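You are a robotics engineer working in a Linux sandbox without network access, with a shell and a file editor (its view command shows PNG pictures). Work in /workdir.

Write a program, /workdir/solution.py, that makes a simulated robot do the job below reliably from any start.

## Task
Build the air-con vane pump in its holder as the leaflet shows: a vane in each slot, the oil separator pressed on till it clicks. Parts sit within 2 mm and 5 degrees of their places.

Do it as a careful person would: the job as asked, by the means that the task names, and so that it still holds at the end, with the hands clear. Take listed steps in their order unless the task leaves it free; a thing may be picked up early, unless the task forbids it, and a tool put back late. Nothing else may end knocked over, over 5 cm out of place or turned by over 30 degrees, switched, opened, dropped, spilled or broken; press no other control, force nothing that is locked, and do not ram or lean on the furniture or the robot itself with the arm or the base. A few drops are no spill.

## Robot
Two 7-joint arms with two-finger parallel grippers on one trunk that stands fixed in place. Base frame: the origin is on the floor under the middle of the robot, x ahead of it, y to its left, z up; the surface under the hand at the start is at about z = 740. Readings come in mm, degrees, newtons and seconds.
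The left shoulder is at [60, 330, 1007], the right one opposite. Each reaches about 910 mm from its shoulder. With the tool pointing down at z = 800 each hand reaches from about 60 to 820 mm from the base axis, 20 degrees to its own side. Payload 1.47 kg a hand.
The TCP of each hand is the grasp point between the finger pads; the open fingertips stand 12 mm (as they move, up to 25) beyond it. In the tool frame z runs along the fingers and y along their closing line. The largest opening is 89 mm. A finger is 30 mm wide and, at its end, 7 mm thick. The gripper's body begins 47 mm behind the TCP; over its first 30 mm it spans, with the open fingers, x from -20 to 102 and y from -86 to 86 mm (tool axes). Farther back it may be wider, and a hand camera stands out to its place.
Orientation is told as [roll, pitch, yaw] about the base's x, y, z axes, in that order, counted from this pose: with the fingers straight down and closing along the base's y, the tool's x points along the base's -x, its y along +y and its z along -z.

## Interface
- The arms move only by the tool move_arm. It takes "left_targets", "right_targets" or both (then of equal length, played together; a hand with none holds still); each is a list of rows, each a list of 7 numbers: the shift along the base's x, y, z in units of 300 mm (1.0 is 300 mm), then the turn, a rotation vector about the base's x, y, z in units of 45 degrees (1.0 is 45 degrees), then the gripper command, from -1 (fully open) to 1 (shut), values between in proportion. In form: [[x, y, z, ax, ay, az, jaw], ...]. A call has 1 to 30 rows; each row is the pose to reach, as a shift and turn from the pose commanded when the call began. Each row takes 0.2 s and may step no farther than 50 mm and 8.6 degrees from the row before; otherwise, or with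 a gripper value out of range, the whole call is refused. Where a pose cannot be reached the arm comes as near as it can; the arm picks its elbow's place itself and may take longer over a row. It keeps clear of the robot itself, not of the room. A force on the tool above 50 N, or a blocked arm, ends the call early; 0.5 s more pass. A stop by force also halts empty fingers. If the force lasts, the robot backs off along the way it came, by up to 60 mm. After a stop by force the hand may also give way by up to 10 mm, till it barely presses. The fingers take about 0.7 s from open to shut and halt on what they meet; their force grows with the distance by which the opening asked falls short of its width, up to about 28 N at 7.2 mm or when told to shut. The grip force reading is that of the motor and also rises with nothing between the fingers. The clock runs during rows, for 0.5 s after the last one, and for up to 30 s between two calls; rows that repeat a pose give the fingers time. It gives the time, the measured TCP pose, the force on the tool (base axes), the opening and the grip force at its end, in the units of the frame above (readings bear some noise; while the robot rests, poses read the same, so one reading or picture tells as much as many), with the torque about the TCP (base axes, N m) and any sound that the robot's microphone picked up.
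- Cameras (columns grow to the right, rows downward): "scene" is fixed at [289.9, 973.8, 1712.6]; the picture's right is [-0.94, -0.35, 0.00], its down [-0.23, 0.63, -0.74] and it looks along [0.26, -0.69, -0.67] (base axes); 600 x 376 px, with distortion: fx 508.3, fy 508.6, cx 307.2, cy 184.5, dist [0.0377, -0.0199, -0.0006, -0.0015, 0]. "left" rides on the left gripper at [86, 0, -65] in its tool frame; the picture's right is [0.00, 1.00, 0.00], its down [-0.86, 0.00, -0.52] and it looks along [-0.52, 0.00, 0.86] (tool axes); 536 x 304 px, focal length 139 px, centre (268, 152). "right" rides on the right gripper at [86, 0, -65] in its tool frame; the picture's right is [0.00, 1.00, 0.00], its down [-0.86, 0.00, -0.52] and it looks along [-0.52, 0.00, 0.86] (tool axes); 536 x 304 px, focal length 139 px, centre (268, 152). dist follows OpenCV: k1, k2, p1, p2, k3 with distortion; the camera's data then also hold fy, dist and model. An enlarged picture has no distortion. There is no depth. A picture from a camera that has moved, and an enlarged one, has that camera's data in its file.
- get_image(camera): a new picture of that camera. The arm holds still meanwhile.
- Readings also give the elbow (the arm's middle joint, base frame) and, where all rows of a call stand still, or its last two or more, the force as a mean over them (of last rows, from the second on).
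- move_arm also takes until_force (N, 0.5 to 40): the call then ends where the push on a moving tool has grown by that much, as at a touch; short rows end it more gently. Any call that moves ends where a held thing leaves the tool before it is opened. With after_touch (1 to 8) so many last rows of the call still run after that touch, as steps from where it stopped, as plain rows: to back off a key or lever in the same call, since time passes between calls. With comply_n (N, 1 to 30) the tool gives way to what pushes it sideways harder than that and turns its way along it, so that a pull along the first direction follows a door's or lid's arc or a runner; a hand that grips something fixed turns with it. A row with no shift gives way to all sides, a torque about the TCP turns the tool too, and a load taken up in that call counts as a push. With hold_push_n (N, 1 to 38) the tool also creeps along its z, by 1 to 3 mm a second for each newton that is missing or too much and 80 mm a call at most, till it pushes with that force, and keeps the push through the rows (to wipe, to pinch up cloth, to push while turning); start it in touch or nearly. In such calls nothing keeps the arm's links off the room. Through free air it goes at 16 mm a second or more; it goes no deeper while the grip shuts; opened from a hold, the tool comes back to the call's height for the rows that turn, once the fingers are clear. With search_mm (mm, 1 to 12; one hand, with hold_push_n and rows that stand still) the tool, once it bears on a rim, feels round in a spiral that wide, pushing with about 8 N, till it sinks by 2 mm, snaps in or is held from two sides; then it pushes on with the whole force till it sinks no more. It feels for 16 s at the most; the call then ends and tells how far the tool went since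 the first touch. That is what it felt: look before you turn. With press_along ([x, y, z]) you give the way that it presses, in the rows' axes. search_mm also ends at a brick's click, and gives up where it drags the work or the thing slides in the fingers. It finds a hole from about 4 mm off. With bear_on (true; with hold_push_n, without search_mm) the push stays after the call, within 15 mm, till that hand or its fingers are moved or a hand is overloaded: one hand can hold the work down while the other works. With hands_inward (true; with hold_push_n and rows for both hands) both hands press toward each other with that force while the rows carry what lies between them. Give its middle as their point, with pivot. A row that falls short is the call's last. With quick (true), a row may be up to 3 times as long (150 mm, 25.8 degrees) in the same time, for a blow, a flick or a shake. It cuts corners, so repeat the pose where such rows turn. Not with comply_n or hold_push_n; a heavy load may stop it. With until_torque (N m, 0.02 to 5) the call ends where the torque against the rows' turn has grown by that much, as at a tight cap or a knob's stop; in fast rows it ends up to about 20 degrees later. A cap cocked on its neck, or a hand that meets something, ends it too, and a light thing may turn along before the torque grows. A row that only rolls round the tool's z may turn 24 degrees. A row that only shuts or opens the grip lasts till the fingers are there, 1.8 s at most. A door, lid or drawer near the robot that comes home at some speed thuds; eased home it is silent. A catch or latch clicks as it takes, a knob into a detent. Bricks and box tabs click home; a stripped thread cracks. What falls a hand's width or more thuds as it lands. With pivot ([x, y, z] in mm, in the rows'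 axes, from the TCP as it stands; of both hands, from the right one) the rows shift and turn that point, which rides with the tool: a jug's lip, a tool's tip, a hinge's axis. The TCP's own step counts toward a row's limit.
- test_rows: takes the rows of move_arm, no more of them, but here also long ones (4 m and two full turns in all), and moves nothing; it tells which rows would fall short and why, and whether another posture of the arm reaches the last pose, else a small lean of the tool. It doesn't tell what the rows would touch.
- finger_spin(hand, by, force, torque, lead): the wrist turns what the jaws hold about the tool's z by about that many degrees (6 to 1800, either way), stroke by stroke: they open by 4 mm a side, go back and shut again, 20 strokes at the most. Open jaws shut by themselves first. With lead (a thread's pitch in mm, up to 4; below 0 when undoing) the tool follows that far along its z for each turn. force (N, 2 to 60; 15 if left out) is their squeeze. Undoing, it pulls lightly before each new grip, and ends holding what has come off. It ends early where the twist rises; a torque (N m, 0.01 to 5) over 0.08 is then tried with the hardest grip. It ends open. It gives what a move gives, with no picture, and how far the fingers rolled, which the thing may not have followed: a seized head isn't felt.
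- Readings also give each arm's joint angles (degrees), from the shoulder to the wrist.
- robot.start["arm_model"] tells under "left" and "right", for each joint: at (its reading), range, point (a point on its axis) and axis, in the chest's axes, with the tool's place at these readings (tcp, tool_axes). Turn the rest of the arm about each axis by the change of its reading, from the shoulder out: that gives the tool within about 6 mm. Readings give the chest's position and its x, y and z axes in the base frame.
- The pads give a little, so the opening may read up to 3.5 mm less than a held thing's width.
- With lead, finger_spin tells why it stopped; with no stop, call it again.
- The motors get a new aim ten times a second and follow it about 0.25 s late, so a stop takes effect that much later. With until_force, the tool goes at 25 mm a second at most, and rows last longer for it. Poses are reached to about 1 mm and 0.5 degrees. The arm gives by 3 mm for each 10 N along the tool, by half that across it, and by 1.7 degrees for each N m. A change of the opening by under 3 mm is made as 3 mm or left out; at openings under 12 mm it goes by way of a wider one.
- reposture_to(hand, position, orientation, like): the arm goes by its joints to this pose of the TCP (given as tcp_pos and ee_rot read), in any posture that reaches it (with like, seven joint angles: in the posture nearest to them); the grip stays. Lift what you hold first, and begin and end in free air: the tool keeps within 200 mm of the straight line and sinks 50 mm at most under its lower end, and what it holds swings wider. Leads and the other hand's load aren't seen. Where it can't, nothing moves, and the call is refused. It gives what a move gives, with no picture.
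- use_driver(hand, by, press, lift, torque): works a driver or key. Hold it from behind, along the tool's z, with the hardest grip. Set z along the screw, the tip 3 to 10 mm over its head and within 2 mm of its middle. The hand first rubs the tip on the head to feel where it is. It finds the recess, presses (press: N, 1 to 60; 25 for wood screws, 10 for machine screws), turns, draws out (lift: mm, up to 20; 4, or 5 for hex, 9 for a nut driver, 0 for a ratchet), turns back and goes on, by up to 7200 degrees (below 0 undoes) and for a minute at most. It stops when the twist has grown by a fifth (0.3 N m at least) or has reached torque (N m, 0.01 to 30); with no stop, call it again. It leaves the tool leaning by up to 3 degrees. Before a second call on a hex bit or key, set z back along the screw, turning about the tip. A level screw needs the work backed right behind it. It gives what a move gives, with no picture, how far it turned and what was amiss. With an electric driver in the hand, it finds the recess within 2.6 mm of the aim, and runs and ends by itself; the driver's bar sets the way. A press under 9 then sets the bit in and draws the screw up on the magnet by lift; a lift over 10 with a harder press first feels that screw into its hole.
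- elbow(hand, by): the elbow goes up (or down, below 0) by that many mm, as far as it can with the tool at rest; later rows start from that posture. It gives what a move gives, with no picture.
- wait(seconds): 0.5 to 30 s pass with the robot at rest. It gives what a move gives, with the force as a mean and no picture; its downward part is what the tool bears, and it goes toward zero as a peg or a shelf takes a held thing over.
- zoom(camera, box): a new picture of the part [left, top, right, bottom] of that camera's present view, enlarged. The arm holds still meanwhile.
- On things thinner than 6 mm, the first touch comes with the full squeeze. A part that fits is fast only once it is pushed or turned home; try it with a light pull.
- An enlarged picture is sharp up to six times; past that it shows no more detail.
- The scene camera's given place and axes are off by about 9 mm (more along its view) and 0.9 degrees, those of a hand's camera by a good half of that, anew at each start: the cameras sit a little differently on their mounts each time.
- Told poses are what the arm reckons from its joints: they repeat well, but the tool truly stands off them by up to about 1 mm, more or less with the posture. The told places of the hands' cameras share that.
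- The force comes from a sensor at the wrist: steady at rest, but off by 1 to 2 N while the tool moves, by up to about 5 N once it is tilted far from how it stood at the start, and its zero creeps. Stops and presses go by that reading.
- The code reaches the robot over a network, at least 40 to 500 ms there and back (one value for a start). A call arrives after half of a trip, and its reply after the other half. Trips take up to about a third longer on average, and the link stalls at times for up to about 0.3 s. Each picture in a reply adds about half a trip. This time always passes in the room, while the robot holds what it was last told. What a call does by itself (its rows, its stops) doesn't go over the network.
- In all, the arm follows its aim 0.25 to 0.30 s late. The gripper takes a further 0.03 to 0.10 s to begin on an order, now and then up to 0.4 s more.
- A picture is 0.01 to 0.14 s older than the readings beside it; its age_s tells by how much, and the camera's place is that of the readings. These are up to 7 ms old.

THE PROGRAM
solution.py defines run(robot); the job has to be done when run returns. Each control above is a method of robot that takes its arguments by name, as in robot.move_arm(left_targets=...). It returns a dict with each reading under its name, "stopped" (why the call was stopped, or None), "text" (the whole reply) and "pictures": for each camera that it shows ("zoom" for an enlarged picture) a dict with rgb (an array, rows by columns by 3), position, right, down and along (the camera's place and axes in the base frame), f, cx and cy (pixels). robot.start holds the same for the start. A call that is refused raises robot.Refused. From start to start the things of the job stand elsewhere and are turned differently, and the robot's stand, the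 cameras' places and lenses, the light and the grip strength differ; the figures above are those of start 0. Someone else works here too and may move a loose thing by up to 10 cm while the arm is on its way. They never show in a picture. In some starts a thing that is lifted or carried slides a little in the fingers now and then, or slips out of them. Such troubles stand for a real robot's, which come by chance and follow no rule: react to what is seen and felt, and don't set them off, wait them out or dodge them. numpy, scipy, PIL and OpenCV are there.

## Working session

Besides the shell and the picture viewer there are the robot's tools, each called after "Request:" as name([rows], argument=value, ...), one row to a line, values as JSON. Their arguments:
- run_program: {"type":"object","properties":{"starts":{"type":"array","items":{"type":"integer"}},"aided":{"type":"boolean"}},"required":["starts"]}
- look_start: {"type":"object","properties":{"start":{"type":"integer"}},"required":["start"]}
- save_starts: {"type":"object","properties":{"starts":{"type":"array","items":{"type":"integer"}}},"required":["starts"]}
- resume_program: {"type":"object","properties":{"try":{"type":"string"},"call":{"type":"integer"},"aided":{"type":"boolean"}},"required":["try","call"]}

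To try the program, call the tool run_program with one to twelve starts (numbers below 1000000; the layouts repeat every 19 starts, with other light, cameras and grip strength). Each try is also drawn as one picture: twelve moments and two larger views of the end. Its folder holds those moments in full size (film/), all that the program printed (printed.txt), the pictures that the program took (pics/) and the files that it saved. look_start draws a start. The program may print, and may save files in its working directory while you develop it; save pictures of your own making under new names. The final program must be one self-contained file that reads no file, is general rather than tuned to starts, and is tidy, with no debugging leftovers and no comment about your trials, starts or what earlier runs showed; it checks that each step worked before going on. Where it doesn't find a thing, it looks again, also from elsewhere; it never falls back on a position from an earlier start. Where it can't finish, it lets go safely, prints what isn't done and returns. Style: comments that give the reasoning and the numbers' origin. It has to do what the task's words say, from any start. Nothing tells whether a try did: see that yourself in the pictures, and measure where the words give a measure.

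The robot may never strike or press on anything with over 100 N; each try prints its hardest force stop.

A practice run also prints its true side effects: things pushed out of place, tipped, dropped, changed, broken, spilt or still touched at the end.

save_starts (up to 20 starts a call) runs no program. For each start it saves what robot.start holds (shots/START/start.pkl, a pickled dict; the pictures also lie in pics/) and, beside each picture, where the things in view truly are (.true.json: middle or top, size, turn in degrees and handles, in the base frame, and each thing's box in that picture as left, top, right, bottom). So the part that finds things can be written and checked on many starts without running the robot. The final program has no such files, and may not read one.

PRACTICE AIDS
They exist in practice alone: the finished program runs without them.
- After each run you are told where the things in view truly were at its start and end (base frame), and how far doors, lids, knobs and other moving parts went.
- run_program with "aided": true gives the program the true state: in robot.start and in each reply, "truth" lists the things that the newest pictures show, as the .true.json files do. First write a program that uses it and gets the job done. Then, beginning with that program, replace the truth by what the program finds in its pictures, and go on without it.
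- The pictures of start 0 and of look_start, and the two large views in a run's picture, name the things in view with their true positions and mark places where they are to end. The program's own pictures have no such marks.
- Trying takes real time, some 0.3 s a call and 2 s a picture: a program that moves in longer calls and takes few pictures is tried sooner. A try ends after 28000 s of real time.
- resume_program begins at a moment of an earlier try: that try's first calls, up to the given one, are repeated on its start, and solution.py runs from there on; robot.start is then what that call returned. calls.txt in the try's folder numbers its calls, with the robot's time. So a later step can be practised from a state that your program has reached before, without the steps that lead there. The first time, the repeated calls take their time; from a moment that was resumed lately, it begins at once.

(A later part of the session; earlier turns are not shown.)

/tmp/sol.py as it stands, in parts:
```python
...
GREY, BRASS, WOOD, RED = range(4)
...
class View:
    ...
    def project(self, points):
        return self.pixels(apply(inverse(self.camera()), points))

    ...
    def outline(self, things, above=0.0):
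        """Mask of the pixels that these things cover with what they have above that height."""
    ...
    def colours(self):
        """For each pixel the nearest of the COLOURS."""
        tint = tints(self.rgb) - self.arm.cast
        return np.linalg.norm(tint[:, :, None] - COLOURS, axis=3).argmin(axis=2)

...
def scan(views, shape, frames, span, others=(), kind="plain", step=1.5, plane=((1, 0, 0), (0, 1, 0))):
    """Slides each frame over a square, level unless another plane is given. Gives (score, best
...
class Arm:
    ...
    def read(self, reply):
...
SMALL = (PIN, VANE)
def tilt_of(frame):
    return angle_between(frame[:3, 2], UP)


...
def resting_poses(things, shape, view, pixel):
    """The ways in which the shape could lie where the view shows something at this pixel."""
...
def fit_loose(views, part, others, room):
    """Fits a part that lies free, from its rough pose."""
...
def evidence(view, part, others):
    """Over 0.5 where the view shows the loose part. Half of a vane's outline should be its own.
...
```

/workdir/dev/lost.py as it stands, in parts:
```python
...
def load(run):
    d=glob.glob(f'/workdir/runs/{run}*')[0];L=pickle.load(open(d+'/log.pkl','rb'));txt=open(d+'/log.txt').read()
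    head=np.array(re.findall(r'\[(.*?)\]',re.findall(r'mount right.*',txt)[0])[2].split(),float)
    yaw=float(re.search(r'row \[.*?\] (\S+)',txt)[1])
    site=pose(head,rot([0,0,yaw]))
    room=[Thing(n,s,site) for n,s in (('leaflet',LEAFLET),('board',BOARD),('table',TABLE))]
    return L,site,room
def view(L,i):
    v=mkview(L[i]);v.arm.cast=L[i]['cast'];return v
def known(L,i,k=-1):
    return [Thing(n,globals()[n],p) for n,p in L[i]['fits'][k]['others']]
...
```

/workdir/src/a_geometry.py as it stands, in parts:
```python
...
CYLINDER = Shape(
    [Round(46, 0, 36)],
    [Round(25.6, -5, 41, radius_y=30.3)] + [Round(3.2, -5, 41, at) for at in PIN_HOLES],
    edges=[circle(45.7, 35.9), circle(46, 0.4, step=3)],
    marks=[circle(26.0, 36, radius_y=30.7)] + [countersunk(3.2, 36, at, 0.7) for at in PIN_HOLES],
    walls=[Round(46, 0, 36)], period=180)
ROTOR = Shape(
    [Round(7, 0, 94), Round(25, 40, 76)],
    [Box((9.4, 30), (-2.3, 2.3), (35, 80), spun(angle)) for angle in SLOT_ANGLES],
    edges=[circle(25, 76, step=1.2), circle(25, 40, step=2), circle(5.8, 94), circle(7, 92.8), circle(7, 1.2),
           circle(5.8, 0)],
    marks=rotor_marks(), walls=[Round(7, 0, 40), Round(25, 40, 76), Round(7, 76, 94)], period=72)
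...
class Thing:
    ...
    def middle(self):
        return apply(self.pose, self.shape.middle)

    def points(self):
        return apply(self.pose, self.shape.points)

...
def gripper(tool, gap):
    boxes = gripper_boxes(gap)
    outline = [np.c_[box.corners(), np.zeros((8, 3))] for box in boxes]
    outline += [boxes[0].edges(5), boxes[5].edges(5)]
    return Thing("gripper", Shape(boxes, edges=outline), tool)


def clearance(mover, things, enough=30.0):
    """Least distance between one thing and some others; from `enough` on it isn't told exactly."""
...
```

View /workdir/dev/a.png

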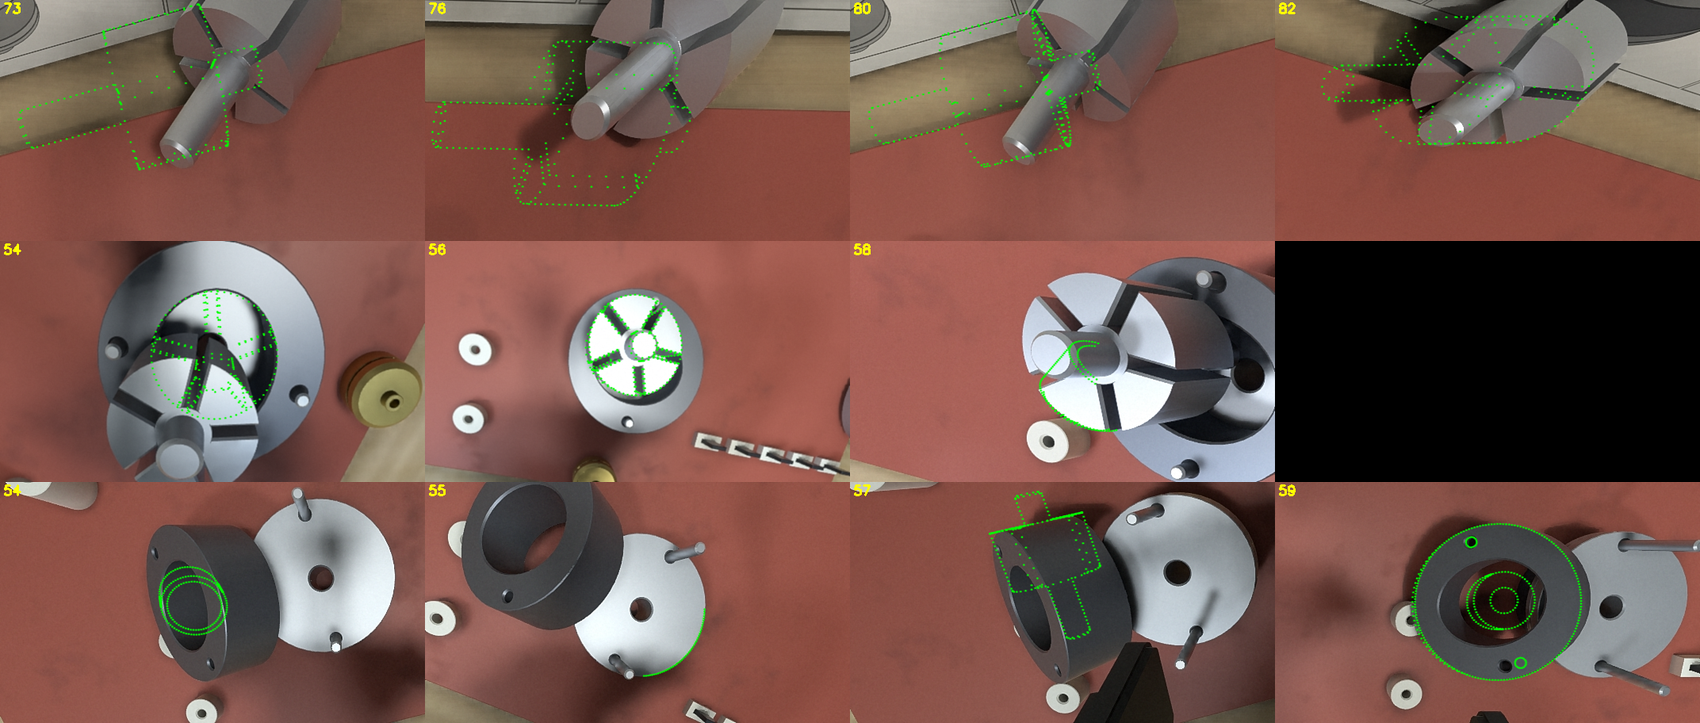

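```bash
cd /workdir && cat > dev/t125.py <<'E'
exec(open('/workdir/dev/lost.py').read().split("if __name__")[0])
def trace(run,i,shape,p):
    L,site,room=load(run);view_=view(L,i);things=[t for t in known(L,i,0) if not(t.shape is shape and t.shape not in SMALL)]
    v=view_;pixel=v.project(np.array(p,float))
    frames=resting_poses(things+room,shape,v,pixel);t0=time.time()
    sc=scan([v],shape,frames,0.4*shape.size+6,things,step=2.0);print(run,i,len(frames),time.time()-t0)
    hand=gripper(v.tool,v.gap);own=v.colours()==GREY;n=0
    for s,f in sc[:25]:
        t=Thing('',shape,f);c=clearance(t,things+room);print('  ',round(s,2),t.middle(),round(tilt_of(f)),round(c,1),end='')
        if -6<c<8 and n<5:
            n+=1;fit_loose([v],t,things,room);whole=v.outline([t]);covered=whole&~v.outline([*things,hand],above=t.points()[:,2].min()+3)
            print(' ->',t.middle(),round(tilt_of(t.pose)),'cl',round(clearance(t,things),1),'cov',round(covered.sum()/whole.sum(),2),'ev',round(evidence(v,t,things),2),end='')
        print()
trace('029_start125',56,ROTOR,(654,52,845))
trace('029_start142',59,CYLINDER,(697.58,214.58,780))
trace('029_start142',54,CYLINDER,(704.19,216.79,780))
E
python3 dev/t125.py
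```

```text
029_start125 56 186 3.6976897716522217
   0.86 [653.97  52.02 847.  ] 0 2.1 -> [654.88  51.82 845.  ] 0 cl 0.1 cov 0.0 ev 0.83
   0.86 [654.13  51.71 845.  ] 0 0.1 -> [654.88  51.82 845.  ] 0 cl 0.1 cov 0.0 ev 0.83
   0.8 [652.07  45.78 870.88] 15 10.5
   0.79 [653.01  55.91 859.  ] 0 4.7 -> [654.19  53.16 853.36] 0 cl 6.1 cov 0.0 ev 0.69
   0.76 [646.07  61.78 870.9 ] 15 -6.8
   0.75 [647.98  46.   846.9 ] 15 0.5 -> [651.83  49.17 845.3 ] 8 cl 0.0 cov 0.0 ev 0.73
   0.75 [658.07  49.78 870.9 ] 15 -0.7 -> [659.17  51.87 870.18] 16 cl -4.6 cov 0.02 ev 0.53
   0.74 [647.02  47.89 858.9 ] 15 10.3
   0.73 [660.46  47.   867.6 ] 30 -5.4
   0.72 [652.05  55.81 871.  ] 0 5.2
   0.72 [653.42  41.1  855.57] 30 0.8
   0.71 [652.46  44.99 867.57] 30 4.2
   0.71 [661.02  47.89 858.9 ] 15 -3.6
   0.71 [646.07  49.78 870.9 ] 15 9.3
   0.7 [653.98  43.99 846.88] 15 -0.0
   0.7 [651.51  40.89 879.57] 30 2.5
   0.7 [651.81  32.43 798.9 ] 15 -8.9
   0.7 [659.98  46.   846.9 ] 15 -2.6
   0.7 [649.02  59.89 858.9 ] 15 -5.0
   0.7 [653.02  43.89 858.88] 15 10.2
   0.7 [654.92  50.13 835.  ] 0 -7.3
   0.69 [653.02  61.89 858.88] 15 -7.3
   0.68 [663.42  45.11 855.6 ] 30 -9.4
   0.68 [652.07  63.78 870.88] 15 -6.9
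   0.68 [646.94  42.1  834.9 ] 15 -7.7
029_start142 59 88 1.7116715908050537
   0.85 [699.72 214.69 802.01] 30 -7.4
   0.83 [699.64 214.55 792.69] 15 -8.0
   0.81 [701.64 212.55 792.69] 15 -7.9
   0.81 [699.93 209.4  790.01] 30 -8.0
   0.79 [701.72 212.69 802.01] 30 0.4 -> [701.59 211.16 797.  ] 28 cl -5.0 cov 0.73 ev 0.64
   0.78 [703.43 217.84 804.69] 15 -2.7 -> [703.11 215.89 802.37] 18 cl -4.0 cov 0.75 ev 0.54
   0.76 [701.43 217.84 804.69] 15 -7.3
   0.74 [695.93 209.4  790.01] 30 -8.0
   0.71 [703.43 219.84 804.69] 15 -6.9
   0.7 [709.31 231.27 826.01] 30 15.7
   0.69 [707.51 223.98 814.01] 30 2.2 -> [707.29 227.62 818.61] 25 cl 7.3 cov 0.8 ev 0.52
   0.67 [701.72 214.69 802.01] 30 -7.5
   0.67 [701.43 221.84 804.69] 15 -7.2
   0.67 [701.39 214.01 769.8 ] 0 -8.1
   0.67 [701.32 213.83 769.39] 0 -8.2
   0.67 [699.64 210.55 792.69] 15 -7.9
   0.66 [707.22 227.13 816.69] 15 6.8 -> [707.41 228.73 819.99] 19 cl 9.8 cov 0.81 ev 0.41
   0.66 [702.7  217.69 805.39] 0 -7.3
   0.65 [702.91 218.4  793.39] 0 -7.7
   0.65 [697.64 208.55 792.69] 15 -8.9
   0.65 [701.43 215.84 804.69] 15 -7.9
   0.65 [703.51 223.98 814.01] 30 5.8 -> [704.08 225.26 815.54] 29 cl 5.8 cov 0.77 ev 0.4
   0.65 [703.72 214.69 802.01] 30 -7.8
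   0.64 [701.43 215.84 804.69] 15 -7.9
   0.64 [707.51 221.98 814.01] 30 8.7
029_start142 54 88 1.7755963802337646
   0.6 [700.12 200.68 792.69] 15 -8.8
   0.59 [699.35 204.68 777.94] 11 -13.5
   0.59 [701.04 203.15 780.69] 15 -8.2
   0.57 [699.04 205.15 780.69] 15 -12.7
   0.56 [703.04 205.15 780.69] 15 -13.3
   0.56 [699.41 206.96 781.39] 0 -11.5
   0.54 [700.32 207.43 769.39] 0 -7.5
   0.54 [700.29 207.27 769.8 ] 0 -7.3
   0.53 [696.12 200.68 792.69] 15 -8.5
   0.53 [699.97 207.96 790.01] 30 -7.8
   0.53 [693.97 199.95 790.01] 30 -8.3
   0.53 [700.49 206.49 793.39] 0 -8.5
   0.51 [702.12 210.68 792.69] 15 -7.6
   0.5 [700.12 206.68 792.69] 15 -8.5
   0.5 [695.06 195.49 802.01] 30 -8.1
   0.5 [687.97 199.96 790.01] 30 -8.0
   0.49 [685.23 178.55 826.01] 30 -7.2
   0.49 [700.12 210.68 792.69] 15 -5.1 -> [700.5  213.8  790.32] 20 cl -6.8 cov 0.84 ev 0.3
   0.49 [703.04 207.15 780.69] 15 -7.8
   0.49 [698.12 210.68 792.69] 15 -7.0
   0.49 [696.12 206.68 792.69] 15 -9.7
   0.49 [704.12 206.68 792.69] 15 -10.4
   0.48 [701.04 209.15 780.69] 15 -8.0
   0.48 [697.21 198.21 804.69] 15 -5.5 -> [696.02 197.79 805.43] 19 cl -4.8 cov 0.77 ev 0.36
   0.47 [699.04 207.15 780.69] 15 -8.0
```

```bash
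cd /workdir && wc -l src/*.py && cat dev/build.sh && cat src/a_geometry.py
```

```text
   365 src/a_geometry.py
   273 src/b_vision.py
   270 src/c_arm.py
   186 src/d_find.py
   312 src/e_plan.py
   358 src/f_bench.py
   532 src/g_job.py
  2296 total
#!/bin/sh
# dev/build.sh [extra files...]: concatenates the sources into solution.py
cd /workdir && cat src/*.py "$@" > solution.py && python3 -m py_compile solution.py
"""Builds the air-con vane pump in its holder, in the order of the leaflet:
two dowel pins, cylinder, rotor, five vanes, rear plate, oil separator.

Every part goes through the same cycle: find it, measure its pose by fitting the edges of its
model to enlarged pictures of a hand camera, choose a hand and a grasp that suit both its present
and its final place, measure it again in the fingers, feel it home, and look whether it sits.

Lengths are in mm, angles in degrees, forces in N. A pose is a 4 x 4 matrix. The sizes of the
parts, the board and the gripper were measured in rectified pictures of the hand cameras.
"""
import itertools
import re

import cv2
import numpy as np
from scipy import ndimage
from scipy.spatial.transform import Rotation

UP = np.array([0.0, 0.0, 1.0])
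TABLE_HEIGHT = 740.0


class Trouble(Exception):
    """A step didn't work; the caller may try it another way."""


class Lost(Trouble):
    """The part isn't where it was thought to be."""


# ------------------------------------------------------------------------------------------------
# Poses
# ------------------------------------------------------------------------------------------------

def rot(vector):
    """Rotation matrix of a rotation vector."""
    return cv2.Rodrigues(np.radians(np.asarray(vector, float)))[0]


def rot_vector(matrix):
    return np.degrees(Rotation.from_matrix(matrix[:3, :3]).as_rotvec())


def pose(place=(0, 0, 0), axes=None):
    result = np.eye(4)
    result[:3, 3] = place
    if axes is not None:
        result[:3, :3] = axes
    return result


def spun(angle):
    """Pose that is only turned about z."""
    return pose(axes=rot([0, 0, angle]))


def inverse(frame):
    return pose(-frame[:3, :3].T @ frame[:3, 3], frame[:3, :3].T)


def apply(frame, points):
    return np.asarray(points, float) @ frame[:3, :3].T + frame[:3, 3]


def shifted(frame, shift):
    return pose(frame[:3, 3] + shift, frame[:3, :3])


def raised(frame, height):
    return shifted(frame, height * UP)


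def nudged(frame, change, about=(0, 0, 0)):
    """The frame shifted by change[:3] and turned by change[3:] about one of its own points."""
    pivot, axes = apply(frame, about), rot(change[3:6]) @ frame[:3, :3]
    return pose(pivot + change[:3] - axes @ about, axes)


def difference(goal, start):
    """The shift and the rotation vector that lead from one pose to another."""
    return np.r_[goal[:3, 3] - start[:3, 3], rot_vector(goal @ inverse(start))]


def length(vector):
    return float(np.linalg.norm(vector))


def unit(vectors):
    vectors = np.asarray(vectors, float)
    return vectors / np.maximum(np.linalg.norm(vectors, axis=-1, keepdims=True), 1e-9)


def heading(angle):
    return np.array([np.cos(np.radians(angle)), np.sin(np.radians(angle)), 0.0])


def bearing(vector):
    return float(np.degrees(np.arctan2(vector[1], vector[0])))


def angle_between(first, second):
    return float(np.degrees(np.arccos(np.clip(unit(first) @ unit(second), -1, 1))))


def swing(first, second):
    """Rotation vector of the shortest turn from one direction to another."""
    return unit(np.cross(first, second)) * angle_between(first, second)


def wrapped(angle, period=360.0):
    return (angle + period / 2) % period - period / 2


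# ------------------------------------------------------------------------------------------------
# Models: solids (for what hides or touches what) and edges (for fitting to pictures)
# ------------------------------------------------------------------------------------------------

class Round:
    """Upright round or oval cylinder."""

    def __init__(self, radius, bottom, top, at=(0, 0), radius_y=None):
        self.radius, self.bottom, self.top, self.at = radius, bottom, top, np.array(at, float)
        self.radius_y = radius_y or radius

    def distance(self, points):
        x, y = points[..., 0] - self.at[0], points[..., 1] - self.at[1]
        across = np.hypot(x, y * (self.radius / self.radius_y)) - self.radius
        along = np.maximum(self.bottom - points[..., 2], points[..., 2] - self.top)
        return np.where((across > 0) & (along > 0), np.hypot(across, along), np.maximum(across, along))

    def edges(self, step):
        return np.vstack([circle(self.radius, z, self.at, self.radius_y, step) for z in (self.bottom, self.top)])


class Box:
    def __init__(self, x, y, z, frame=None):
        self.low, self.high = np.sort(np.array([x, y, z], float), axis=1).T
        self.frame = np.eye(4) if frame is None else frame

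    def distance(self, points):
        local = apply(inverse(self.frame), points)
        out = np.maximum(self.low - local, local - self.high)
        return np.linalg.norm(np.maximum(out, 0), axis=-1) + np.minimum(out.max(axis=-1), 0)

    def corners(self):
        return apply(self.frame, list(itertools.product(*zip(self.low, self.high))))

    def edges(self, step):
        corners = self.corners()
        return np.vstack([segment(corners[i], corners[i | bit], step)
                          for i in range(8) for bit in (1, 2, 4) if not i & bit])


def circle(radius, z, at=(0, 0), radius_y=None, step=1.6):
    """Samples of a level edge: rows of a point and the edge's direction there."""
    radius_y = radius_y or radius
    t = np.linspace(0, 2 * np.pi, max(20, int(2 * np.pi * radius / step)), endpoint=False)
    points = np.c_[at[0] + radius * np.cos(t), at[1] + radius_y * np.sin(t), np.full(len(t), z)]
    return np.c_[points, unit(np.c_[-radius * np.sin(t), radius_y * np.cos(t), 0 * t])]


def segment(start, end, step=1.2):
    start, end = np.array(start, float), np.array(end, float)
    count = max(3, int(length(end - start) / step))
    points = start + np.outer((np.arange(count) + 0.5) / count, end - start)
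    return np.c_[points, np.tile(unit(end - start), (count, 1))]


def moved_edges(frame, edges):
    return np.c_[apply(frame, edges[:, :3]), edges[:, 3:] @ frame[:3, :3].T]


class Shape:
    """A rigid thing. `marks` are the edges that tell its turn about z, which repeats every
    `period` degrees; the outline of each of the `walls` depends on where it is seen from."""

    def __init__(self, solids, hollows=(), edges=(), marks=(), walls=(), period=None):
        self.solids, self.hollows, self.walls, self.period = solids, hollows, walls, period
        self.plain = np.vstack([np.empty((0, 6)), *edges])
        self.marks = np.vstack([np.empty((0, 6)), *marks])
        self.points = np.vstack([self.plain, self.marks])[:, :3]
        self.hull = np.vstack([solid.edges(200)[:, :3] if isinstance(solid, Round) else solid.corners() for solid in solids])
        self.middle = (self.points.min(axis=0) + self.points.max(axis=0)) / 2
        self.size = float(np.linalg.norm(self.points - self.middle, axis=1).max())

    def distance(self, points):
        result = np.min([solid.distance(points) for solid in self.solids], axis=0)
        for hollow in self.hollows:
            result = np.maximum(result, -hollow.distance(points))
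        return result

    def edges(self, eye, kind="all"):
        if kind == "marks":
            return self.marks
        rows = [self.plain, self.marks] if kind == "all" else [self.plain]
        for wall in self.walls:
            to_eye = eye[:2] - wall.at
            if length(to_eye) > 2 * wall.radius:
                aside = np.degrees(np.arccos(wall.radius / length(to_eye)))
                for sign in (-1, 1):
                    foot = np.r_[wall.at, 0] + wall.radius * heading(bearing(to_eye) + sign * aside)
                    rows.append(segment(foot + (wall.bottom + 1) * UP, foot + (wall.top - 1) * UP))
        return np.vstack(rows)


# The pump's frame lies in the middle of the front head's top face. Its x runs through the two
# pin holes, away from the robot. Each part's own frame lies in the middle of its underside.
BOARD_Z, TABLE_Z = -46.0, -58.0
BOARD_X, BOARD_Y = (-120.0, 180.0), (-275.0, 275.0)
PIN_HOLES = [(38.0, 0.0), (-38.0, 0.0)]
PIN_CUPS = [(-15.0, 115.0), (-70.0, 115.0)]
VANE_BLOCKS = [(-50.0, -100.0 - 38.0 * k) for k in range(5)]
SPARE_STAND = (105.0, 150.0)
SLOT_ANGLES = [72.0 * k for k in range(5)]


def countersunk(radius, z, at=(0, 0), chamfer=0.9):
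    return np.vstack([circle(radius + chamfer, z, at), circle(radius, z - chamfer, at)])


def rotor_marks():
    """Each of the five slots is 4.5 wide, 5.7 at its chamfered mouth."""
    rows = []
    for angle, side in itertools.product(SLOT_ANGLES, (-1, 1)):
        slot = [segment([9.5, side * 2.85, 76], [24.5, side * 2.85, 76]),
                segment([9.5, side * 2.25, 75.4], [24.5, side * 2.25, 75.4]),
                segment([9.5, side * 2.25, 40], [24.5, side * 2.25, 40]),
                segment([24.9, side * 2.25, 41], [24.9, side * 2.25, 75], 3)]
        rows.append(moved_edges(spun(angle), np.vstack(slot)))
    return rows


HEAD = Shape(
    [Round(46, -16, 0), Round(35, BOARD_Z, -16)],
    [Round(7.2, -50, 5)] + [Round(3.2, -9, 5, at) for at in PIN_HOLES],
    edges=[circle(46, -0.4), countersunk(7.2, 0)],
    marks=[countersunk(3.2, 0, at) for at in PIN_HOLES], period=180)
PIN = Shape(
    [Round(3, 0, 54)],
    edges=[circle(2.3, 54), circle(3, 53.2), circle(3, 0.8), circle(2.3, 0)], walls=[Round(3, 0, 54)])
CYLINDER = Shape(
    [Round(46, 0, 36)],
    [Round(25.6, -5, 41, radius_y=30.3)] + [Round(3.2, -5, 41, at) for at in PIN_HOLES],
    edges=[circle(45.7, 35.9), circle(46, 0.4, step=3)],
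    marks=[circle(26.0, 36, radius_y=30.7)] + [countersunk(3.2, 36, at, 0.7) for at in PIN_HOLES],
    walls=[Round(46, 0, 36)], period=180)
ROTOR = Shape(
    [Round(7, 0, 94), Round(25, 40, 76)],
    [Box((9.4, 30), (-2.3, 2.3), (35, 80), spun(angle)) for angle in SLOT_ANGLES],
    edges=[circle(25, 76, step=1.2), circle(25, 40, step=2), circle(5.8, 94), circle(7, 92.8), circle(7, 1.2),
           circle(5.8, 0)],
    marks=rotor_marks(), walls=[Round(7, 0, 40), Round(25, 40, 76), Round(7, 76, 94)], period=72)
VANE_BOX = Box((-7.5, 7.5), (-2, 2), (0, 35.5))
VANE = Shape([VANE_BOX], edges=[Box((-7.35, 7.35), (-1.9, 1.9), (0.2, 35.3)).edges(0.9)])
PLATE = Shape(
    [Round(46, 0, 12), Round(16, 12, 26)],
    [Round(7.2, -5, 31)] + [Round(3.2, -5, 31, at) for at in PIN_HOLES],
    edges=[circle(45.8, 11.8), circle(46, 0.4, step=3), circle(15.8, 25.9), circle(16, 12), circle(7.1, 26)],
    marks=[circle(3.0, 12, at) for at in PIN_HOLES], walls=[Round(46, 0, 12), Round(16, 12, 26)], period=180)
SEPARATOR = Shape(
    [Round(20, 0, 25), Round(17, 25, 28), Round(5, 28, 36)],
    [Round(16.2, -5, 14), Round(3, 30, 41)],
    edges=[circle(20, 0.3), circle(16.5, 0), circle(20, 25), circle(17, 28), circle(4.9, 35.9), circle(3, 36)],
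    walls=[Round(20, 0, 25), Round(5, 28, 36)])
CUP = Shape([Round(11.5, 0, 16)], [Round(3.5, 0, 21)], edges=[circle(11.5, 16, step=1)])
BLOCK_BOX = Box((-13.1, 13.1), (-7.1, 7.1), (0, 10))
BLOCK = Shape([BLOCK_BOX], [Box((-8, 8), (-2.5, 2.5), (0, 15))], edges=[BLOCK_BOX.edges(1.2)])
ROW_BOXES = [Box((-13.1, 13.1), (-7.1, 7.1), (0, 10), pose([*spot, BOARD_Z]) @ spun(90)) for spot in VANE_BLOCKS]
ROW = Shape(ROW_BOXES, edges=[box.edges(2) for box in ROW_BOXES])
STAND = Shape([Round(15.5, 0, 40)], [Round(7.4, 0, 45)], edges=[circle(15.5, 40), circle(15.5, 0)])
BOARD_BOX = Box(BOARD_X, BOARD_Y, (TABLE_Z, BOARD_Z))
BOARD = Shape([BOARD_BOX], edges=[BOARD_BOX.edges(6)])
# The leaflet leans back from just behind the board.
LEAFLET_BOX = Box((0, 60), (-225, 225), (0, 340), pose([192, 0, TABLE_Z], rot([0, 37, 0])))
LEAFLET = Shape([LEAFLET_BOX], edges=[LEAFLET_BOX.edges(15)])
# A partition stands along the table's right edge and goes on past the robot's shoulder.
PARTITION_BOX = Box((-1000, 500), (-1200, -570), (TABLE_Z, 1000))
PARTITION = Shape([PARTITION_BOX], edges=[PARTITION_BOX.edges(300)])
# The part of the table where loose things can lie.
TABLE_BOX = Box((-385, 420), (-520, 610), (TABLE_Z - 60, TABLE_Z))
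TABLE = Shape([TABLE_BOX], edges=[TABLE_BOX.edges(200)])


class Thing:
    def __init__(self, name, shape, frame=None):
        self.name, self.shape, self.pose = name, shape, frame

    def middle(self):
        return apply(self.pose, self.shape.middle)

    def points(self):
        return apply(self.pose, self.shape.points)

    def distance(self, points):
        return self.shape.distance(apply(inverse(self.pose), points))


def turned_like(shape, frame, model):
    """Of the poses that the shape can't tell from this one, the nearest to the model."""
    period = 180 if shape is VANE else shape.period or 0.01
    return frame @ spun(period * round(bearing(frame[:3, :3].T @ model[:3, 0]) / period))


def end_for_end(shape, frame):
    """A pin or vane is the same at both ends."""
    return frame @ pose(2 * shape.middle[2] * UP, rot([0, 180, 0]))


def first_hits(things, starts, direction):
    """Where rays from these points meet the first thing. Each step is as long as the free room.
    Rays that miss the table end just under its height."""
    points = np.array(starts, float)
    for _ in range(70):
        room = np.min([points[..., 2] - TABLE_HEIGHT + 3] + [thing.distance(points) for thing in things], axis=0)
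        points += direction * np.where(room > 0.01, np.maximum(room, 1.5), room)[..., None]
    return points


def move_all(things, frame):
    """Moves the things as one body, till the first one has this pose."""
    move = frame @ inverse(things[0].pose)
    for thing in things:
        thing.pose = move @ thing.pose


# The gripper, in the tool frame.
WIDEST = 88.8


def fingertip(gap):
    """How far the fingertips stand beyond the TCP. They ride on links of 55 mm, which point
    straight ahead at an opening of 18 mm (found by touching the table)."""
    return 25.2 - 55 + np.sqrt(55 ** 2 - ((gap - 18) / 2) ** 2)


def gripper_boxes(gap):
    tip, boxes = fingertip(gap), []
    for side in (-1, 1):
        for half_width, outer, back, front in ((15, 7, 40, 0), (8, 14, 40, 7), (15, 22, 56, 38),
                                               (9, 32, 70, 50), (9, 44, 100, 57)):
            boxes.append(Box((-half_width, half_width), (side * gap / 2, side * (gap / 2 + outer)),
                             (tip - back, tip - front)))
    body = Box((-34, 34), (-55, 55), (-160, -46))
    back_box = Box((-64, -34), (-25, 25), (-128, -78))
    wrist = Box((-48, 48), (-48, 48), (-290, -160))
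    camera = Box((34, 115), (-22, 22), (-125, -54))
    return boxes + [body, back_box, wrist, camera]


def gripper(tool, gap):
    boxes = gripper_boxes(gap)
    outline = [np.c_[box.corners(), np.zeros((8, 3))] for box in boxes]
    outline += [boxes[0].edges(5), boxes[5].edges(5)]
    return Thing("gripper", Shape(boxes, edges=outline), tool)


def clearance(mover, things, enough=30.0):
    """Least distance between one thing and some others; from `enough` on it isn't told exactly."""
    least, own = enough, mover.points()
    low, high = own.min(axis=0) - enough, own.max(axis=0) + enough
    for thing in things:
        hull = apply(thing.pose, thing.shape.hull)
        if (hull.min(axis=0) < high).all() and (hull.max(axis=0) > low).all():
            least = min(least, thing.distance(own).min(), mover.distance(thing.points()[::2]).min())
    return least
```

```bash
cd /workdir && cat src/d_find.py
```

```text
# ------------------------------------------------------------------------------------------------
# Recognising loose parts
# ------------------------------------------------------------------------------------------------

# The turns from upright in which each part can lie at rest. The separator can also lie on its
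# nipple and shoulder.
RESTING = {PIN: [(90, 0, 0), (0, 0, 0)], CYLINDER: [(0, 0, 0)], ROTOR: [(0, 0, 0), (90, 0, 0)],
           VANE: [(90, 0, 0), (0, 90, 0), (0, 0, 0)], PLATE: [(0, 0, 0)],
           SEPARATOR: [(0, 0, 0), (90, 0, 0), (148, 0, 0)]}
SMALL = (PIN, VANE)


def tilt_of(frame):
    return angle_between(frame[:3, 2], UP)


def patches(mask, least):
    """The mask's connected patches of at least so many pixels, largest first."""
    labels, count = ndimage.label(cv2.morphologyEx(mask.astype(np.uint8), cv2.MORPH_OPEN, np.ones((2, 2))))
    sizes = np.bincount(labels.ravel(), minlength=count + 1)[1:]
    return [labels == 1 + index for index in np.argsort(-sizes) if sizes[index] >= least]


def board_outline(views, height):
    """Middle, sorted side lengths and heading of the short side of the red board, or None."""
    points = []
    for view in views:
        for patch in patches(view.colours() == RED, 300)[:3]:
            points.append(view.on_level(np.argwhere(patch)[:, ::-1], height)[:, :2])
    if not points:
        return None
    points = np.vstack(points)
    points = points[np.linalg.norm(points - np.median(points, axis=0), axis=1) < 480]
    if not len(points):
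        return None
    middle, sides, angle = cv2.minAreaRect(points.astype(np.float32))
    return np.r_[middle, height], np.sort(sides), wrapped(angle + 90 * (sides[0] > sides[1]), 180)


def laid_down(shape, axes, point, height):
    """Pose of a shape with these axes whose middle is over the point and which rests at that height."""
    place = point - axes @ shape.middle
    return pose([place[0], place[1], height - (shape.points @ axes[2]).min()], axes)


def resting_poses(things, shape, view, pixel):
    """The ways in which the shape could lie where the view shows something at this pixel."""
    eye = view.camera()[:3, 3]
    behind = first_hits(things, eye, unit(view.on_level(pixel, 0) - eye))
    spot = view.on_level(pixel, behind[2] + (4 if shape in SMALL else 20))
    radius = 0.9 * shape.middle[2] if shape in SMALL else shape.solids[0].radius
    ring = np.array([heading(angle) for angle in range(0, 360, 15)])
    grounds = first_hits(things, spot + max(radius, 16) * ring + 20 * UP, -UP)[:, 2]
    levels = {round(level) for level in np.percentile(grounds, (15, 50, 85), method="nearest")}
    options = []
    for turn in RESTING[shape]:
        yaws = range(0, 180 if shape in SMALL else 360, 15) if any(turn) or shape is VANE else [0]
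        options += [(rot([0, 0, yaw]) @ rot(turn), level) for yaw in yaws for level in levels]
    # A part may also lean on a step, which then lies between one and two radii from its low side.
    if shape in SMALL:
        for way, step, low in zip(ring, grounds - np.roll(grounds, 12), np.roll(grounds, 12)):
            if 3 < step < 1.2 * radius:
                lean = np.degrees(np.arcsin(step / (1.7 * radius)))
                options.append((rot([0, 0, bearing(way) + 90]) @ rot([90 - lean, 0, 0]), low))
    elif shape is not ROTOR and 3 < np.ptp(grounds):
        step = min(np.ptp(grounds), BOARD_Z - TABLE_Z)
        uphill = unit((np.minimum(grounds, grounds.min() + step) - grounds.min()) @ ring)
        options.append((rot(np.degrees(np.arcsin(step / (1.35 * radius))) * np.cross(uphill, UP)), grounds.min()))
    # On the pump, a large part can hang at any height and lean any way.
    if shape not in SMALL and np.ptp(grounds) > 30:
        leans = [np.zeros(3)] + [tilt * heading(way) for tilt in (15, 30) for way in range(0, 360, 45)]
        options += [(rot(lean), level) for lean in leans for level in np.arange(grounds.min(), grounds.max() + 6, 12)]
    # The top of a pin or vane that stands on the pump shows against the board beyond it.
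    if shape in SMALL:
        sight = np.array([view.on_level(pixel, behind[2] + height) for height in range(30, 170, 8)])
        under = first_hits(things, sight, -UP)[:, 2]
        for level in {round(level) for level in under[sight[:, 2] - under < 2 * shape.middle[2]]} - levels:
            options += [(rot([0, 0, yaw]), level) for yaw in (range(0, 180, 15) if shape is VANE else [0])]
    frames = []
    for axes, level in options:
        frame = laid_down(shape, axes, spot, level)
        # Mostly the top faces stand out: the bright sides mirror the board.
        seen_at = (apply(frame, shape.middle)[2] + apply(frame, shape.points)[:, 2].max()) / 2
        frames.append(laid_down(shape, axes, view.on_level(pixel, seen_at), level))
    return frames


def right_way_round(views, frame, others):
    """The rotor's body fits either way round. Its shaft is 22 mm longer at the lower end."""
    def long_end(way):
        shares = []
        for view in views:
            edges = visible_edges(view, Thing("", ROTOR, way), others)
            shares.append(confirmed(view, way, edges[edges[:, 2] < 20], 5))
        return np.mean(shares)

    flipped = frame @ pose([0, 0, 40 + 76], rot([180, 0, 0]))
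    note("ends", long_end(frame), long_end(flipped))
    return flipped if long_end(flipped) > long_end(frame) + 0.15 else frame


def fit_loose(views, part, others, room):
    """Fits a part that lies free, from its rough pose."""
    shape = part.shape
    part.pose = best_turn(views, shape, part.pose, others)
    part.pose = refine(views, [part], [4, 4, 2, 5, 5, 5], others, reaches=(10, 7, 5, 3, 2))[0]
    if shape is ROTOR and tilt_of(part.pose) > 45:
        part.pose = right_way_round(views, part.pose, others)
    # One picture tells height and tilt poorly. But nothing leans by only a few degrees on a flat
    # top, and the part has to bear on what is under it.
    upward = part.pose[2, :3]
    flats = [UP, unit(upward * [1, 1, 0])] if shape is not VANE else [*np.eye(3), *-np.eye(3)]
    flat = max(flats, key=lambda candidate: candidate @ upward)
    is_flat = angle_between(flat, upward) < (7 if shape in SMALL else 3.5)
    if is_flat:
        part.pose = nudged(part.pose, np.r_[0, 0, 0, swing(part.pose[:3, :3] @ flat, UP)], shape.middle)
    points = part.points()[::3]
    afloat = (points[:, 2] - first_hits(others + room, points + 2 * UP, -UP)[:, 2]).min()
    if abs(afloat) < 5:
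        ray = part.middle() - views[0].camera()[:3, 3]
        part.pose = shifted(part.pose, -afloat * ray / ray[2])
    part.pose = best_turn(views, shape, part.pose, others)
    part.pose = refine(views, [part], [2, 2, 0.3, 0, 0, 3] if is_flat else [2, 2, 0.7, 2, 2, 2], others)[0]


def own_edges(view, part, others):
    """Samples of the part's edges: pixel, normal, length in the picture, and how clearly each shows.
    Rims and slots look much like a pin or a vane, so an edge doesn't count within 5 pixels of one
    that a known thing has."""
    edges, to_camera = visible_edges(view, part, others), inverse(view.camera())
    pixels, normals = edge_normals(view, to_camera @ part.pose, edges)
    shown = view.edge_strength(pixels, normals)
    for thing in others:
        known, across = edge_normals(view, to_camera @ thing.pose, visible_edges(view, thing, others, most=2000))
        between = pixels[:, None] - known
        shown *= ~((np.abs((between * across).sum(axis=2)) < 5) & (np.linalg.norm(between, axis=2) < 9)
                   & (np.abs(normals @ across.T) > 0.9)).any(axis=1)
    lengths = np.linalg.norm(view.project(apply(part.pose, edges[:, :3] + edges[:, 3:])) - pixels, axis=1)
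    return pixels, normals, lengths, shown


def evidence(view, part, others):
    """Over 0.5 where the view shows the loose part. Half of a vane's outline should be its own.
    A pin mirrors what it lies on, so its outline is less sharp than the gleam along its back: it
    needs less agreement, but both of its flanks."""
    share = agreement([view], part, others)
    if part.shape not in SMALL or not share:
        return share
    pixels, normals, lengths, shown = own_edges(view, part, others)
    if part.shape is VANE:
        return share * min(shown @ lengths / (0.55 * lengths.sum()), 1)
    foot, top = view.project(apply(part.pose, [0 * UP, 2 * PIN.middle]))
    aside = unit(top - foot)[::-1] * [1, -1]
    lengths *= np.abs(normals @ aside) > 0.7
    left = (pixels - foot) @ aside > 0
    flanks = [shown[side] @ lengths[side] / max(lengths[side].sum(), 0.25 * lengths.sum(), 1) for side in (left, ~left)]
    return share + 0.14 if min(flanks) > 0.57 else 0.0


def recognise(view, pixel, shape, things, room):
    """How well the shape fits what lies at this pixel, and its pose there. The merit is the
    evidence of its edges, lessened as far as the colours disagree with its outline."""
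    grey, hand = view.rgb.mean(axis=2), gripper(view.tool, view.gap)
    own = view.colours() == (BRASS if shape is SEPARATOR else GREY)
    if shape is VANE:
        own &= grey < np.median(grey)
    # The sides of a standing pin or vane mirror the board; only their small tops keep their colour.
    enough = 0.1 if shape in SMALL else 0.35
    free = ~view.outline([*things, hand])
    frames = resting_poses(things + room, shape, view, pixel)
    best = 0.0, None
    trials = (Thing("", shape, frame) for _, frame in scan([view], shape, frames, 0.4 * shape.size + 6, things, step=2.0))
    # A part neither floats nor reaches into another thing.
    for thing in itertools.islice((trial for trial in trials if -6 < clearance(trial, things + room) < 8), 5):
        fit_loose([view], thing, things, room)
        whole = view.outline([thing])
        covered = whole & ~view.outline([*things, hand], above=thing.points()[:, 2].min() + 3)
        if covered.sum() < 0.4 * whole.sum() + 1 or clearance(thing, things) < -2.5:
            continue
        around = ndimage.binary_dilation(covered, iterations=12) & ~ndimage.binary_dilation(covered, iterations=3) & free
        spill = (own & around).sum() / max(around.sum(), 1)
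        merit = evidence(view, thing, things) * min(own[covered].mean() / enough, 1) * (1 - spill)
        best = max(best, (merit, thing.pose), key=lambda entry: entry[0])
    return best
```

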